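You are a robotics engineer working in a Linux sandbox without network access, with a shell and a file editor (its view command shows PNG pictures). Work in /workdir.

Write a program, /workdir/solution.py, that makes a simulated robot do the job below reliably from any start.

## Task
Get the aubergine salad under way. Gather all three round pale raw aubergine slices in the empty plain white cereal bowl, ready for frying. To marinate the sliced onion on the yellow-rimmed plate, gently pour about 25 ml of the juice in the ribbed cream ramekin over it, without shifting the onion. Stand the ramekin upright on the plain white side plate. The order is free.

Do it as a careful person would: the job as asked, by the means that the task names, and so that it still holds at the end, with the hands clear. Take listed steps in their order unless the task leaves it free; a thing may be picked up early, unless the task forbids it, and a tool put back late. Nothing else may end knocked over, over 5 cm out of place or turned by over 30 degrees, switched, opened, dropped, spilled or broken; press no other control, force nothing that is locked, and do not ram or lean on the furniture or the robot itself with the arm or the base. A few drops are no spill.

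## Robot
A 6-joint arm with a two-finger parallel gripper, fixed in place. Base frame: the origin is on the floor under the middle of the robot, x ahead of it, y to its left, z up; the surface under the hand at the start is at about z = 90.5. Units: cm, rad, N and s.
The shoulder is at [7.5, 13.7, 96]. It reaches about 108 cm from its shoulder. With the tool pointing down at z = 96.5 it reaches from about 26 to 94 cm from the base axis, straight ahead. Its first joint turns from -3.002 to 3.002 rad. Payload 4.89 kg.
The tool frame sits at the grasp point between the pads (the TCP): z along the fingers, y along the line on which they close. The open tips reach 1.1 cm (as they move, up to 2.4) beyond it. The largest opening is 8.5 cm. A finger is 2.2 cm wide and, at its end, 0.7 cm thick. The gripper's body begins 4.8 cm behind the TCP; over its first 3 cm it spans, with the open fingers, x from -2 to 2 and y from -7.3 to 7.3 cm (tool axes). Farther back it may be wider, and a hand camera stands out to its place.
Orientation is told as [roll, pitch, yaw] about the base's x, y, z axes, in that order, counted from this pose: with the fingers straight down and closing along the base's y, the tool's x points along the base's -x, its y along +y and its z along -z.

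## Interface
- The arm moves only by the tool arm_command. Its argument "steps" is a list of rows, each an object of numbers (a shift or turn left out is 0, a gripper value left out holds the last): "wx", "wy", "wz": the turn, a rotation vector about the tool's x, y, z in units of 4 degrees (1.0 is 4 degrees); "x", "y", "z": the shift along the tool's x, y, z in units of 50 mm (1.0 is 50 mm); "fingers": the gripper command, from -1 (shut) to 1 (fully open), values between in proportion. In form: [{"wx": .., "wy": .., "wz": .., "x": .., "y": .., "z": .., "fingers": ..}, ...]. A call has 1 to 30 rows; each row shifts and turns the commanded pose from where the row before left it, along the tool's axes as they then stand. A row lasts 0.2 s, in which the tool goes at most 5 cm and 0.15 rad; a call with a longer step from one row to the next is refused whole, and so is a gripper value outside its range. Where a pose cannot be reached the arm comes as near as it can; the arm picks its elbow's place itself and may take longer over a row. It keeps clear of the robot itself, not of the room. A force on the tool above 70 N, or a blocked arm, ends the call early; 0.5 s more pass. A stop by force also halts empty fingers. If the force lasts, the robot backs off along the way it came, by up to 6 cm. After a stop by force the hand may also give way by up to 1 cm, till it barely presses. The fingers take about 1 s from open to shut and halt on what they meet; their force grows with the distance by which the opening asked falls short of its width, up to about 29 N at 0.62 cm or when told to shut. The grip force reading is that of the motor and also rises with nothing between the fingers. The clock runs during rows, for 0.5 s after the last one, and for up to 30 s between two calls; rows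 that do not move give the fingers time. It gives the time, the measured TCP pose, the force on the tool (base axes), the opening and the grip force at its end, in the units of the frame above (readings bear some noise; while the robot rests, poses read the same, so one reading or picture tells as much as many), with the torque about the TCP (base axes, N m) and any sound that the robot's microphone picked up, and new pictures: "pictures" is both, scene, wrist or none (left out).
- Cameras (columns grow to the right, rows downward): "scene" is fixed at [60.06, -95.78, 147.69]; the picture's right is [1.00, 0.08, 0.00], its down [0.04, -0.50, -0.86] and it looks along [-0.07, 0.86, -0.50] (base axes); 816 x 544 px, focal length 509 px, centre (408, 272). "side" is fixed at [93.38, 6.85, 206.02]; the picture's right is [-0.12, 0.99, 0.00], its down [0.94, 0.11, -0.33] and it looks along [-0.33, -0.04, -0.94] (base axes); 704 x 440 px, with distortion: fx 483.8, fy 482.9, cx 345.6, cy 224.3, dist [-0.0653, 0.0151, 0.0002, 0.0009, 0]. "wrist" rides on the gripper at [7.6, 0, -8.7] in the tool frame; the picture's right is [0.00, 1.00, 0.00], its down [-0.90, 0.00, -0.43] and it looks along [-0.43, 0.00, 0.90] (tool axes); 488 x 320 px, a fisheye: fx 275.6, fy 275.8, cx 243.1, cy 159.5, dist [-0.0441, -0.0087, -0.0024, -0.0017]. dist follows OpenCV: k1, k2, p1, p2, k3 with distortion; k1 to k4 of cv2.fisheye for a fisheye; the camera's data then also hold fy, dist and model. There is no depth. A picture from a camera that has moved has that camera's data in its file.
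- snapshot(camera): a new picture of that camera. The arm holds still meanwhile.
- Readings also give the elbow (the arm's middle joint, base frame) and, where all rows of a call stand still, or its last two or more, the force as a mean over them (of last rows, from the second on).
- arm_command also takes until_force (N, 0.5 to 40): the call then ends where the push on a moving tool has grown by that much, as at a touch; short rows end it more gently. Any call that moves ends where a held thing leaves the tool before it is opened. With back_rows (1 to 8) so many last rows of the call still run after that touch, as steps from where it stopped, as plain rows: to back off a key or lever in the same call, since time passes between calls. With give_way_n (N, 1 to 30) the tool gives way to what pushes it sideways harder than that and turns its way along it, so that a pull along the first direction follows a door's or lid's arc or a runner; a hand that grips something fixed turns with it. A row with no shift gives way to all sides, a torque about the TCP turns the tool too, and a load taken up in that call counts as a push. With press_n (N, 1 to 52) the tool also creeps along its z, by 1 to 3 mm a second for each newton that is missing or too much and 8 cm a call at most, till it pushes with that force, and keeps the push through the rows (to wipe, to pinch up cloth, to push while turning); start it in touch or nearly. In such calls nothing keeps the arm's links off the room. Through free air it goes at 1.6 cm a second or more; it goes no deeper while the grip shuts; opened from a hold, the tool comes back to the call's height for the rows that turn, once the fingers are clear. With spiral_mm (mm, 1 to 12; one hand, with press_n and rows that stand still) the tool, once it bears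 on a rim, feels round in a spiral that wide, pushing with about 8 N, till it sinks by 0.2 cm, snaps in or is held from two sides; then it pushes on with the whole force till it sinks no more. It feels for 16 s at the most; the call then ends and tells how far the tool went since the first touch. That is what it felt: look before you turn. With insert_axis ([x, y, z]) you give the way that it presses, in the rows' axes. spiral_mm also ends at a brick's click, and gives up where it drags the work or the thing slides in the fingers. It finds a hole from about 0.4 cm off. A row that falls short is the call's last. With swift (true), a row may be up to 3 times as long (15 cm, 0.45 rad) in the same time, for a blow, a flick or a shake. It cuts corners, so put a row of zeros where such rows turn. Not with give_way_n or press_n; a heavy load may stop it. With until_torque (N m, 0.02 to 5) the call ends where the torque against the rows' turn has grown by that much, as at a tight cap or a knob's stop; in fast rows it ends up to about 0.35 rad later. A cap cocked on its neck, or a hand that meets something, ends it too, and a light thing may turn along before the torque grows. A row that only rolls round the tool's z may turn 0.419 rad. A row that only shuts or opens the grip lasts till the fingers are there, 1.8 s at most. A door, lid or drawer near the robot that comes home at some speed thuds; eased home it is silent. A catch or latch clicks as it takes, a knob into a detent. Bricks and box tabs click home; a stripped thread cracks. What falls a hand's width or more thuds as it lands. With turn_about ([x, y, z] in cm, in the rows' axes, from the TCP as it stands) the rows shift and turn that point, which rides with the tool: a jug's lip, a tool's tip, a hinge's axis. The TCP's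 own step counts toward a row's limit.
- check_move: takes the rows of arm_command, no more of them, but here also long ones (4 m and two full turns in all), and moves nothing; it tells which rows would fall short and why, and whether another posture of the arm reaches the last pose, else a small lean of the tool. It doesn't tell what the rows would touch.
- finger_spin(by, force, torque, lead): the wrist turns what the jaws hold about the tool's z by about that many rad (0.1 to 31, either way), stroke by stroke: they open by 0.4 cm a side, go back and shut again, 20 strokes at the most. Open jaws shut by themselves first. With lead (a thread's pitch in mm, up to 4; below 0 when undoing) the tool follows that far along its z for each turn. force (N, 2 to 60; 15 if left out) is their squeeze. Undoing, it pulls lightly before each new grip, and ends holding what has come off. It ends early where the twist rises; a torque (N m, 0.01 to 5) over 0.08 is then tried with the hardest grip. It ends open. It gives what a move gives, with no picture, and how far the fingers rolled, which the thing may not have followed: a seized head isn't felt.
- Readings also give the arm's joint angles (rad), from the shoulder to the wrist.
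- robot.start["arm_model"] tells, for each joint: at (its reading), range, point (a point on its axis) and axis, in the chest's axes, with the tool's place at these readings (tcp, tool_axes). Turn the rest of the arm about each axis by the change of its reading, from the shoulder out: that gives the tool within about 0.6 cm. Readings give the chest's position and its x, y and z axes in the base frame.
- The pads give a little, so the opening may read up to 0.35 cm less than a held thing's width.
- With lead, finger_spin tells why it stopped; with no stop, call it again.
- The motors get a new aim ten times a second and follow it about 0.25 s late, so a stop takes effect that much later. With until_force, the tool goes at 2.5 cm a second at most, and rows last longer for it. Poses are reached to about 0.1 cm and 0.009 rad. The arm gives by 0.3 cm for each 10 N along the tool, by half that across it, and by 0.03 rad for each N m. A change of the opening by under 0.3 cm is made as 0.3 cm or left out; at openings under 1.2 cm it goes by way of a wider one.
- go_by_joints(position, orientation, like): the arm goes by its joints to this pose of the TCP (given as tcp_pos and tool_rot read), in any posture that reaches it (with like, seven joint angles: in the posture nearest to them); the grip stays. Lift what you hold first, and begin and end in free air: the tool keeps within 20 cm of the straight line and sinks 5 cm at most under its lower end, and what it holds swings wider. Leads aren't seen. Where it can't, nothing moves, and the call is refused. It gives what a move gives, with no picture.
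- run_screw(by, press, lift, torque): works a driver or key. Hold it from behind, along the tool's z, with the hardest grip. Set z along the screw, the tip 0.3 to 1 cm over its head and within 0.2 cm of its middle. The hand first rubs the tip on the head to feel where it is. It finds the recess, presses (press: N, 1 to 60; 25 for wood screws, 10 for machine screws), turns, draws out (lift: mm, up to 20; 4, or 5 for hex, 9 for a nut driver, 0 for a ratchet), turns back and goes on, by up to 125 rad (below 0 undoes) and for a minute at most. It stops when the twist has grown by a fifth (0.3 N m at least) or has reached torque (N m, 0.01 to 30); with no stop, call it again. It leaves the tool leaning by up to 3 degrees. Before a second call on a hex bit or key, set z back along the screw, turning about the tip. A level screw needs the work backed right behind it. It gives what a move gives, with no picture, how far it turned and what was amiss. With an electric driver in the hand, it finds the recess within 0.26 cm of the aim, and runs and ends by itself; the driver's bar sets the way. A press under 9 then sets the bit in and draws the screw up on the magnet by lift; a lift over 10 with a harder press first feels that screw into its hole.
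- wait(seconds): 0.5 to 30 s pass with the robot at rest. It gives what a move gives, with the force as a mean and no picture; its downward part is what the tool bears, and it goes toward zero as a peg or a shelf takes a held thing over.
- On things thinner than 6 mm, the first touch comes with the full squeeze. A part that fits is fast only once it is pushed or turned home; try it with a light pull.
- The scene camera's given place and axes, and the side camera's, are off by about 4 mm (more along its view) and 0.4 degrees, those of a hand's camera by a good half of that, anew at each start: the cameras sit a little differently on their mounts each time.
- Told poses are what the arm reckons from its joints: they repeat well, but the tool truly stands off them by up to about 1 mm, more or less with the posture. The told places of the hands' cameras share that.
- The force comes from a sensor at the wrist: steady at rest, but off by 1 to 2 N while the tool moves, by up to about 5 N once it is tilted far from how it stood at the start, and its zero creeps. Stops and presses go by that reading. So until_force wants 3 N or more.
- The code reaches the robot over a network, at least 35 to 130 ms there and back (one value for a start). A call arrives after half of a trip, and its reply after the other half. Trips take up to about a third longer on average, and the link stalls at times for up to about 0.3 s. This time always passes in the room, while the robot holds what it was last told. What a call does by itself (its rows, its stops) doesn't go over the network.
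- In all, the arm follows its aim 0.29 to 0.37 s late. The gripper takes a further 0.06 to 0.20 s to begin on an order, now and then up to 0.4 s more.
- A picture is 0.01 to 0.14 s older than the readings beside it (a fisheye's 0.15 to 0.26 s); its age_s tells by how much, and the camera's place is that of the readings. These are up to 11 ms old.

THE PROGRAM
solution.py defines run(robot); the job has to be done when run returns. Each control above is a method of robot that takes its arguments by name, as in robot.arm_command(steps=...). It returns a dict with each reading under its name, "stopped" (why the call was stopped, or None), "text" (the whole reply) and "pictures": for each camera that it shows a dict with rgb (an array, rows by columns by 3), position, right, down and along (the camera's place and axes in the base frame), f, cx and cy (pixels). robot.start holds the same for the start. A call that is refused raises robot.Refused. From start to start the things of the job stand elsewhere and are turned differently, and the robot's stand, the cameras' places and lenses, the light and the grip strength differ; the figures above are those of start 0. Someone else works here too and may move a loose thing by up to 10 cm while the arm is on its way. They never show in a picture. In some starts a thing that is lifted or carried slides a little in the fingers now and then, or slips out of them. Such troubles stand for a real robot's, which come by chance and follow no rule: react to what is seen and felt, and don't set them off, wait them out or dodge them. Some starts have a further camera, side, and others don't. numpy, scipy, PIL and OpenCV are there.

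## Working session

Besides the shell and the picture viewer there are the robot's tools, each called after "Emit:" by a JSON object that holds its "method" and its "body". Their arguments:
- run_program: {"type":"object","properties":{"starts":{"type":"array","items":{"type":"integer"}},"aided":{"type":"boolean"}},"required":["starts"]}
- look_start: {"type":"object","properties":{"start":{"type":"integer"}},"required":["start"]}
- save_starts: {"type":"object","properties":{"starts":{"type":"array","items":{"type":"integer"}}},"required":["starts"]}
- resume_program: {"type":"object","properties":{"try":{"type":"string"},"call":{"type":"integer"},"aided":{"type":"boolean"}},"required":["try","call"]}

Start 0 reads:
time_s: 0.0
tcp_pos: [48.59, 8.76, 128.46]
tool_rot: [0.0, 0.0, 0.0]
force: [0.0, 0.0, 0.0]
wrist_torque: [0.0, 0.0, 0.0]
gripper_width: 8.52
finger_force: 0.0
joint angles: [-0.11, -0.119, 0.0, 1.312, 1.192, 1.571, -0.11]
elbow: [1.01, 1.29, 138.2]
chest position: [-0.0, -0.01, 95.99]
chest axes: [[1.0, 0.0, 0.0], [0.0, 1.0, 0.0], [0.0, 0.0, 1.0]]
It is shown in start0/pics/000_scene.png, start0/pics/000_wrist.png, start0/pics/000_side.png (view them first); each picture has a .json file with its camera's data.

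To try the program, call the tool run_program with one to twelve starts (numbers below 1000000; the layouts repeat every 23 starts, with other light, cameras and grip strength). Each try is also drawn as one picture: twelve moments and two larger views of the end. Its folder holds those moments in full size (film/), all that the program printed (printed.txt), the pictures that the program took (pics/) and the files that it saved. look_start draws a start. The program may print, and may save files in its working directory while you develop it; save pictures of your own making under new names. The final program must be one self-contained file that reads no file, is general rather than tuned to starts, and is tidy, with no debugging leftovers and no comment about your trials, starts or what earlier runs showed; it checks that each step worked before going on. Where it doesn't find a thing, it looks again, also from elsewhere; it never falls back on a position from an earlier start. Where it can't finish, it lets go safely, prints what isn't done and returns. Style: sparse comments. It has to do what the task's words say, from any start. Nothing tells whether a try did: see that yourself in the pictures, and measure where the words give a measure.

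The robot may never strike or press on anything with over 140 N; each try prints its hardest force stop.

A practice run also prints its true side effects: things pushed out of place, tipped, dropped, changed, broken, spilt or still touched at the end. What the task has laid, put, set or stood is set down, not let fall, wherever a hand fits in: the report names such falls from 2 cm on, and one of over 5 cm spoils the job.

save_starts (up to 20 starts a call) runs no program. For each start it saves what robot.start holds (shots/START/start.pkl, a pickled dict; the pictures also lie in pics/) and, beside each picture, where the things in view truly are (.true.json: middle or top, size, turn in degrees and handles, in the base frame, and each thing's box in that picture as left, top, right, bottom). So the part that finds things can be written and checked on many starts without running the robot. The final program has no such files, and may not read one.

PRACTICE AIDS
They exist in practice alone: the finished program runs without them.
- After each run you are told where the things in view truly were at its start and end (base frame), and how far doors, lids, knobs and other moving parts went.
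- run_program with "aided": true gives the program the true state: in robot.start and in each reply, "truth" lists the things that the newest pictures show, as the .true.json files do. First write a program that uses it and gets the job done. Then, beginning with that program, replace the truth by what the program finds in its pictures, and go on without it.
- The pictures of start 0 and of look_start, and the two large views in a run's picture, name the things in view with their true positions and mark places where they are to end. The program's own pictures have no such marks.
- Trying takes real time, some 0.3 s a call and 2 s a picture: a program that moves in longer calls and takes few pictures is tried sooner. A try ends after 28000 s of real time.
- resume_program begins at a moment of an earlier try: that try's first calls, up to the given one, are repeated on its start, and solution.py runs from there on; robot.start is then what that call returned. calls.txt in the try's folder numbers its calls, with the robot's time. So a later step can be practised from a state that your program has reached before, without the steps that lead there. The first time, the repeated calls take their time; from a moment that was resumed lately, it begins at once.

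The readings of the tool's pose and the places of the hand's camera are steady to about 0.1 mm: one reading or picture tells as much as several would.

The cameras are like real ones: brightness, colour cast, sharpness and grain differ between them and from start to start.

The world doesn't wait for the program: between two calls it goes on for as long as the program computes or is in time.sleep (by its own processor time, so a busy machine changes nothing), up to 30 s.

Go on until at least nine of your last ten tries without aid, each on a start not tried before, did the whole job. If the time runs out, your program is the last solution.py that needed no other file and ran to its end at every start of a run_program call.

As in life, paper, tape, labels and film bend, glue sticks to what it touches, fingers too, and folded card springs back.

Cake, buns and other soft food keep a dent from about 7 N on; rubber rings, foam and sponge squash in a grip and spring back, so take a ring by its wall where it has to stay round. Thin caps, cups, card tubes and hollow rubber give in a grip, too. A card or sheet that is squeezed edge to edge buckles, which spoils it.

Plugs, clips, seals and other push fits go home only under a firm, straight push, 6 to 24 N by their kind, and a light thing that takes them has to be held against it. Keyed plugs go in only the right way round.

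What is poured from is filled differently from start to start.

```bash
cd /workdir; ls -laR . | head -50; cat start0/pics/*.json; nproc; free -g; python3 -c "import cv2, numpy, scipy, PIL; print(cv2.__version__, numpy.__version__, scipy.__version__, PIL.__version__)"
```

```text
.:
total 16
drwxr-xr-x  4 agent agent 4096 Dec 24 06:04 .
drwxr-xr-x 22 root  root  4096 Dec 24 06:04 ..
drwxr-xr-x  2 agent agent 4096 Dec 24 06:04 pics
drwxr-xr-x  3 agent agent 4096 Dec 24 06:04 start0

./pics:
total 8
drwxr-xr-x 2 agent agent 4096 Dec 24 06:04 .
drwxr-xr-x 4 agent agent 4096 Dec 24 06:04 ..

./start0:
total 12
drwxr-xr-x 3 agent agent 4096 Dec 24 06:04 .
drwxr-xr-x 4 agent agent 4096 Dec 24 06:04 ..
drwxr-xr-x 2 agent agent 4096 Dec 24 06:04 pics

./start0/pics:
total 1252
drwxr-xr-x 2 agent agent   4096 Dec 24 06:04 .
drwxr-xr-x 3 agent agent   4096 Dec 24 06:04 ..
-rw-r--r-- 1 agent agent    196 Jan  1  1970 000_scene.json
-rw-r--r-- 1 agent agent 626060 Jan  1  1970 000_scene.png
-rw-r--r-- 1 agent agent    272 Jan  1  1970 000_side.json
-rw-r--r-- 1 agent agent 396402 Jan  1  1970 000_side.png
-rw-r--r-- 1 agent agent    270 Jan  1  1970 000_wrist.json
-rw-r--r-- 1 agent agent 236293 Jan  1  1970 000_wrist.png
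{"position": [60.06, -95.78, 147.69], "right": [0.9965, 0.0838, 0.0], "down": [0.0423, -0.5026, -0.8635], "along": [-0.0724, 0.8605, -0.5044], "f": 508.7, "cx": 408.0, "cy": 272.0, "age_s": 0.129}{"position": [93.38, 6.85, 206.02], "right": [-0.1187, 0.9929, 0.0], "down": [0.9365, 0.112, -0.3322], "along": [-0.3299, -0.0394, -0.9432], "f": 483.8, "cx": 345.6, "cy": 224.3, "fy": 482.9, "dist": [-0.0653, 0.0151, 0.0002, 0.0009, 0], "model": "radial", "age_s": 0.126}{"position": [41.03, 8.81, 137.19], "right": [-0.0005, 1.0, -0.0003], "down": [0.9026, 0.0005, 0.4306], "along": [0.4306, -0.0, -0.9026], "f": 275.6, "cx": 243.1, "cy": 159.5, "fy": 275.8, "dist": [-0.0441, -0.0087, -0.0024, -0.0017], "model": "fisheye", "age_s": 0.225}2
               total        used        free      shared  buff/cache   available
Mem:               3           0           3           0           0           3
Swap:              0           0           0
4.12.0 2.3.5 1.16.1 12.3.0
```

View /workdir/start0/pics/000_scene.png

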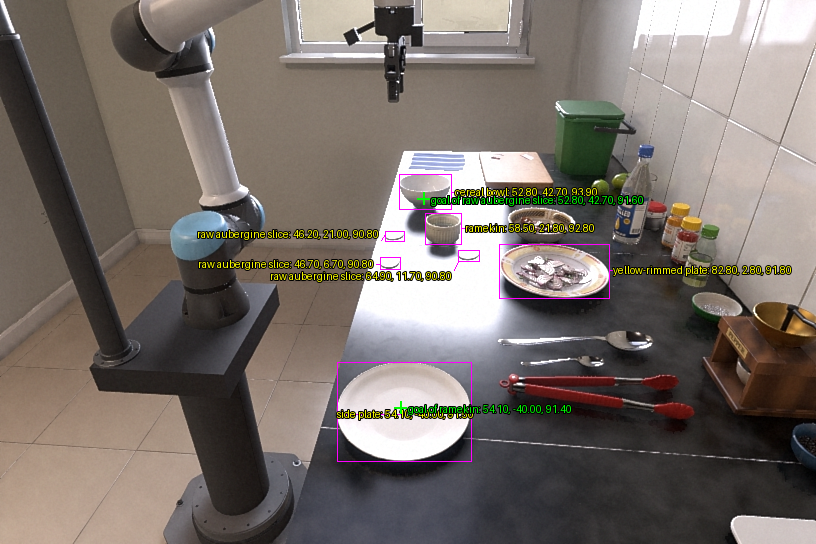

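View /workdir/start0/pics/000_wrist.png

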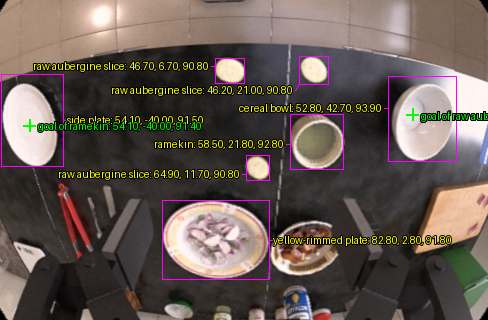

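View /workdir/start0/pics/000_side.png

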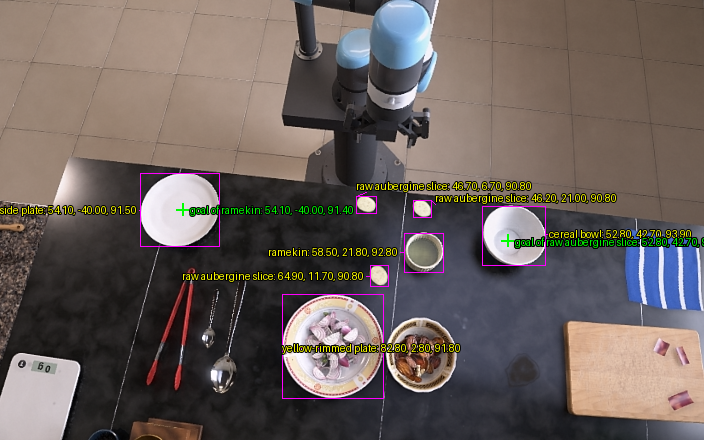

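Emit:
{"method": "save_starts", "body": {"starts": [0,1,2,3,4,5,6,7,8,9,10,11,12,13,14,15,16,17,18,19]}}

```text
shots/0: start.pkl, pics/000_scene.true.json, pics/000_wrist.true.json, pics/000_side.true.json
shots/1: start.pkl, pics/000_scene.true.json, pics/000_wrist.true.json, pics/000_side.true.json
shots/2: start.pkl, pics/000_scene.true.json, pics/000_wrist.true.json, pics/000_side.true.json
shots/3: start.pkl, pics/000_scene.true.json, pics/000_wrist.true.json, pics/000_side.true.json
shots/4: start.pkl, pics/000_scene.true.json, pics/000_wrist.true.json, pics/000_side.true.json
shots/5: start.pkl, pics/000_scene.true.json, pics/000_wrist.true.json, pics/000_side.true.json
shots/6: start.pkl, pics/000_scene.true.json, pics/000_wrist.true.json, pics/000_side.true.json
shots/7: start.pkl, pics/000_scene.true.json, pics/000_wrist.true.json, pics/000_side.true.json
shots/8: start.pkl, pics/000_scene.true.json, pics/000_wrist.true.json, pics/000_side.true.json
shots/9: start.pkl, pics/000_scene.true.json, pics/000_wrist.true.json, pics/000_side.true.json
shots/10: start.pkl, pics/000_scene.true.json, pics/000_wrist.true.json, pics/000_side.true.json
shots/11: start.pkl, pics/000_scene.true.json, pics/000_wrist.true.json, pics/000_side.true.json
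shots/12: start.pkl, pics/000_scene.true.json, pics/000_wrist.true.json, pics/000_side.true.json
shots/13: start.pkl, pics/000_scene.true.json, pics/000_wrist.true.json, pics/000_side.true.json
shots/14: start.pkl, pics/000_scene.true.json, pics/000_wrist.true.json, pics/000_side.true.json
shots/15: start.pkl, pics/000_scene.true.json, pics/000_wrist.true.json, pics/000_side.true.json
shots/16: start.pkl, pics/000_scene.true.json, pics/000_wrist.true.json, pics/000_side.true.json
shots/17: start.pkl, pics/000_scene.true.json, pics/000_wrist.true.json, pics/000_side.true.json
shots/18: start.pkl, pics/000_scene.true.json, pics/000_wrist.true.json, pics/000_side.true.json
shots/19: start.pkl, pics/000_scene.true.json, pics/000_wrist.true.json, pics/000_side.true.json
```

```bash
cd /workdir; ls shots/0 shots/0/pics; cat shots/0/pics/000_side.true.json; echo; python3 -c "
import pickle
d=pickle.load(open('shots/0/start.pkl','rb'))
for k,v in d.items():
    if k=='pictures':
        for c,p in v.items(): print(c,{a:(b if a!='rgb' else b.shape) for a,b in p.items()})
    else: print(k,v)
"
```

```text
shots/0:
pics
start.pkl

shots/0/pics:
000_scene.json
000_scene.png
000_scene.true.json
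000_side.json
000_side.png
000_side.true.json
000_wrist.json
000_wrist.png
000_wrist.true.json
{"time_s": 0.0, "things": [{"name": "raw aubergine slice", "centre": [46.2, 21.0, 90.8], "size": [5.2, 4.2, 0.6], "yaw": 56.0, "tilt": 0, "foot_top_z": [90.5, 91.1], "box": [413, 200, 431, 217]}, {"name": "cereal bowl", "centre": [52.8, 42.7, 93.9], "size": [15.0, 14.8, 6.8], "yaw": -66.0, "tilt": 0, "foot_top_z": [90.5, 97.3], "box": [482, 206, 545, 265]}, {"name": "raw aubergine slice", "centre": [64.9, 11.7, 90.8], "size": [5.2, 4.1, 0.6], "yaw": -143.0, "tilt": 0, "foot_top_z": [90.5, 91.1], "box": [370, 265, 388, 286]}, {"name": "raw aubergine slice", "centre": [46.7, 6.7, 90.8], "size": [5.1, 4.1, 0.6], "yaw": -112.0, "tilt": 0, "foot_top_z": [90.5, 91.1], "box": [356, 196, 376, 213]}, {"name": "ramekin", "centre": [58.5, 21.8, 92.8], "size": [9.0, 8.8, 4.6], "yaw": 179.0, "tilt": 0, "foot_top_z": [90.5, 95.1], "box": [404, 233, 443, 272]}, {"name": "yellow-rimmed plate", "centre": [82.8, 2.8, 91.8], "size": [23.2, 23.2, 2.6], "yaw": -90.0, "tilt": 0, "foot_top_z": [90.5, 93.1], "box": [282, 294, 383, 398]}, {"name": "side plate", "centre": [54.1, -40.0, 91.5], "size": [20.0, 19.7, 2.0], "yaw": 138.0, "tilt": 0, "foot_top_z": [90.5, 92.5], "box": [140, 173, 219, 246]}]}
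stopped None
text time_s: 0.0
tcp_pos: [48.59, 8.76, 128.46]
tool_rot: [0.0, 0.0, 0.0]
force: [0.0, 0.0, 0.0]
wrist_torque: [0.0, 0.0, 0.0]
gripper_width: 8.52
finger_force: 0.0
joint angles: [-0.11, -0.119, 0.0, 1.312, 1.192, 1.571, -0.11]
elbow: [1.01, 1.29, 138.2]
chest position: [-0.0, -0.01, 95.99]
chest axes: [[1.0, 0.0, 0.0], [0.0, 1.0, 0.0], [0.0, 0.0, 1.0]]
time_s 0.0
tcp_pos [48.59, 8.76, 128.46]
tool_rot [0.0, 0.0, 0.0]
force [0.0, 0.0, 0.0]
wrist_torque [0.0, 0.0, 0.0]
gripper_width 8.52
finger_force 0.0
joint angles [-0.11, -0.119, 0.0, 1.312, 1.192, 1.571, -0.11]
elbow [1.01, 1.29, 138.2]
chest position [-0.0, -0.01, 95.99]
chest axes [[1.0, 0.0, 0.0], [0.0, 1.0, 0.0], [0.0, 0.0, 1.0]]
scene {'position': array([ 60.06, -95.78, 147.69]), 'right': array([0.9965, 0.0838, 0.    ]), 'down': array([ 0.0423, -0.5026, -0.8635]), 'along': array([-0.0724,  0.8605, -0.5044]), 'f': 508.7, 'cx': 408.0, 'cy': 272.0, 'age_s': 0.129, 'rgb': (544, 816, 3)}
wrist {'position': array([ 41.03,   8.81, 137.19]), 'right': array([-5.e-04,  1.e+00, -3.e-04]), 'down': array([9.026e-01, 5.000e-04, 4.306e-01]), 'along': array([ 0.4306, -0.    , -0.9026]), 'f': 275.6, 'cx': 243.1, 'cy': 159.5, 'fy': 275.8, 'dist': array([-0.0441, -0.0087, -0.0024, -0.0017]), 'model': 'fisheye', 'age_s': 0.225, 'rgb': (320, 488, 3)}
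side {'position': array([ 93.38,   6.85, 206.02]), 'right': array([-0.1187,  0.9929,  0.    ]), 'down': array([ 0.9365,  0.112 , -0.3322]), 'along': array([-0.3299, -0.0394, -0.9432]), 'f': 483.8, 'cx': 345.6, 'cy': 224.3, 'fy': 482.9, 'dist': array([-0.0653,  0.0151,  0.0002,  0.0009,  0.    ]), 'model': 'radial', 'age_s': 0.126, 'rgb': (440, 704, 3)}
arm_model {'at': [-0.11065, -0.11956, 0.0, 1.31214, 1.19258, 1.57045, -0.11048], 'range': [[-2.96706, 2.96706], [-1.65806, 1.95477], [0.0, 0.0], [0.03491, 2.86234], [-1.15192, 4.76475], [-2.96706, 2.96706], [-3.05433, 3.05433]], 'point': [[6.0, 0.0, 0.0], [7.52, 13.72, 0.0], [7.52, 13.72, 0.0], [1.04, 1.25, 42.2], [37.25, -2.77, 56.67], [38.65, 9.86, 56.67], [48.59, 8.76, 46.67]], 'axis': [[0.0, 0.0, 1.0], [0.1104, 0.9939, 0.0], [0.0, 0.0, 0.0], [0.1104, 0.9939, 0.0], [-0.1104, -0.9939, 0.0], [-0.9939, 0.1104, 0.0], [0.0001, 0.0003, -1.0]], 'slides': [False, False, False, False, False, False, False], 'tcp': [48.59, 8.76, 32.47], 'tool_axes': [[-1.0, 0.0, -0.0001], [0.0, 1.0, 0.0003], [0.0001, 0.0003, -1.0]]}
```

Emit:
{"method": "save_starts", "body": {"starts": [20,21,22,23,24,25,26,27,28,29,30,31,32,33,34,35,36,37,38,39]}}

```text
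shots/20: start.pkl, pics/000_scene.true.json, pics/000_wrist.true.json, pics/000_side.true.json
shots/21: start.pkl, pics/000_scene.true.json, pics/000_wrist.true.json, pics/000_side.true.json
shots/22: start.pkl, pics/000_scene.true.json, pics/000_wrist.true.json, pics/000_side.true.json
shots/23: start.pkl, pics/000_scene.true.json, pics/000_wrist.true.json, pics/000_side.true.json
shots/24: start.pkl, pics/000_scene.true.json, pics/000_wrist.true.json, pics/000_side.true.json
shots/25: start.pkl, pics/000_scene.true.json, pics/000_wrist.true.json, pics/000_side.true.json
shots/26: start.pkl, pics/000_scene.true.json, pics/000_wrist.true.json, pics/000_side.true.json
shots/27: start.pkl, pics/000_scene.true.json, pics/000_wrist.true.json, pics/000_side.true.json
shots/28: start.pkl, pics/000_scene.true.json, pics/000_wrist.true.json, pics/000_side.true.json
shots/29: start.pkl, pics/000_scene.true.json, pics/000_wrist.true.json, pics/000_side.true.json
shots/30: start.pkl, pics/000_scene.true.json, pics/000_wrist.true.json, pics/000_side.true.json
shots/31: start.pkl, pics/000_scene.true.json, pics/000_wrist.true.json, pics/000_side.true.json
shots/32: start.pkl, pics/000_scene.true.json, pics/000_wrist.true.json, pics/000_side.true.json
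shots/33: start.pkl, pics/000_scene.true.json, pics/000_wrist.true.json, pics/000_side.true.json
shots/34: start.pkl, pics/000_scene.true.json, pics/000_wrist.true.json, pics/000_side.true.json
shots/35: start.pkl, pics/000_scene.true.json, pics/000_wrist.true.json, pics/000_side.true.json
shots/36: start.pkl, pics/000_scene.true.json, pics/000_wrist.true.json, pics/000_side.true.json
shots/37: start.pkl, pics/000_scene.true.json, pics/000_wrist.true.json, pics/000_side.true.json
shots/38: start.pkl, pics/000_scene.true.json, pics/000_wrist.true.json, pics/000_side.true.json
shots/39: start.pkl, pics/000_scene.true.json, pics/000_wrist.true.json, pics/000_side.true.json
```

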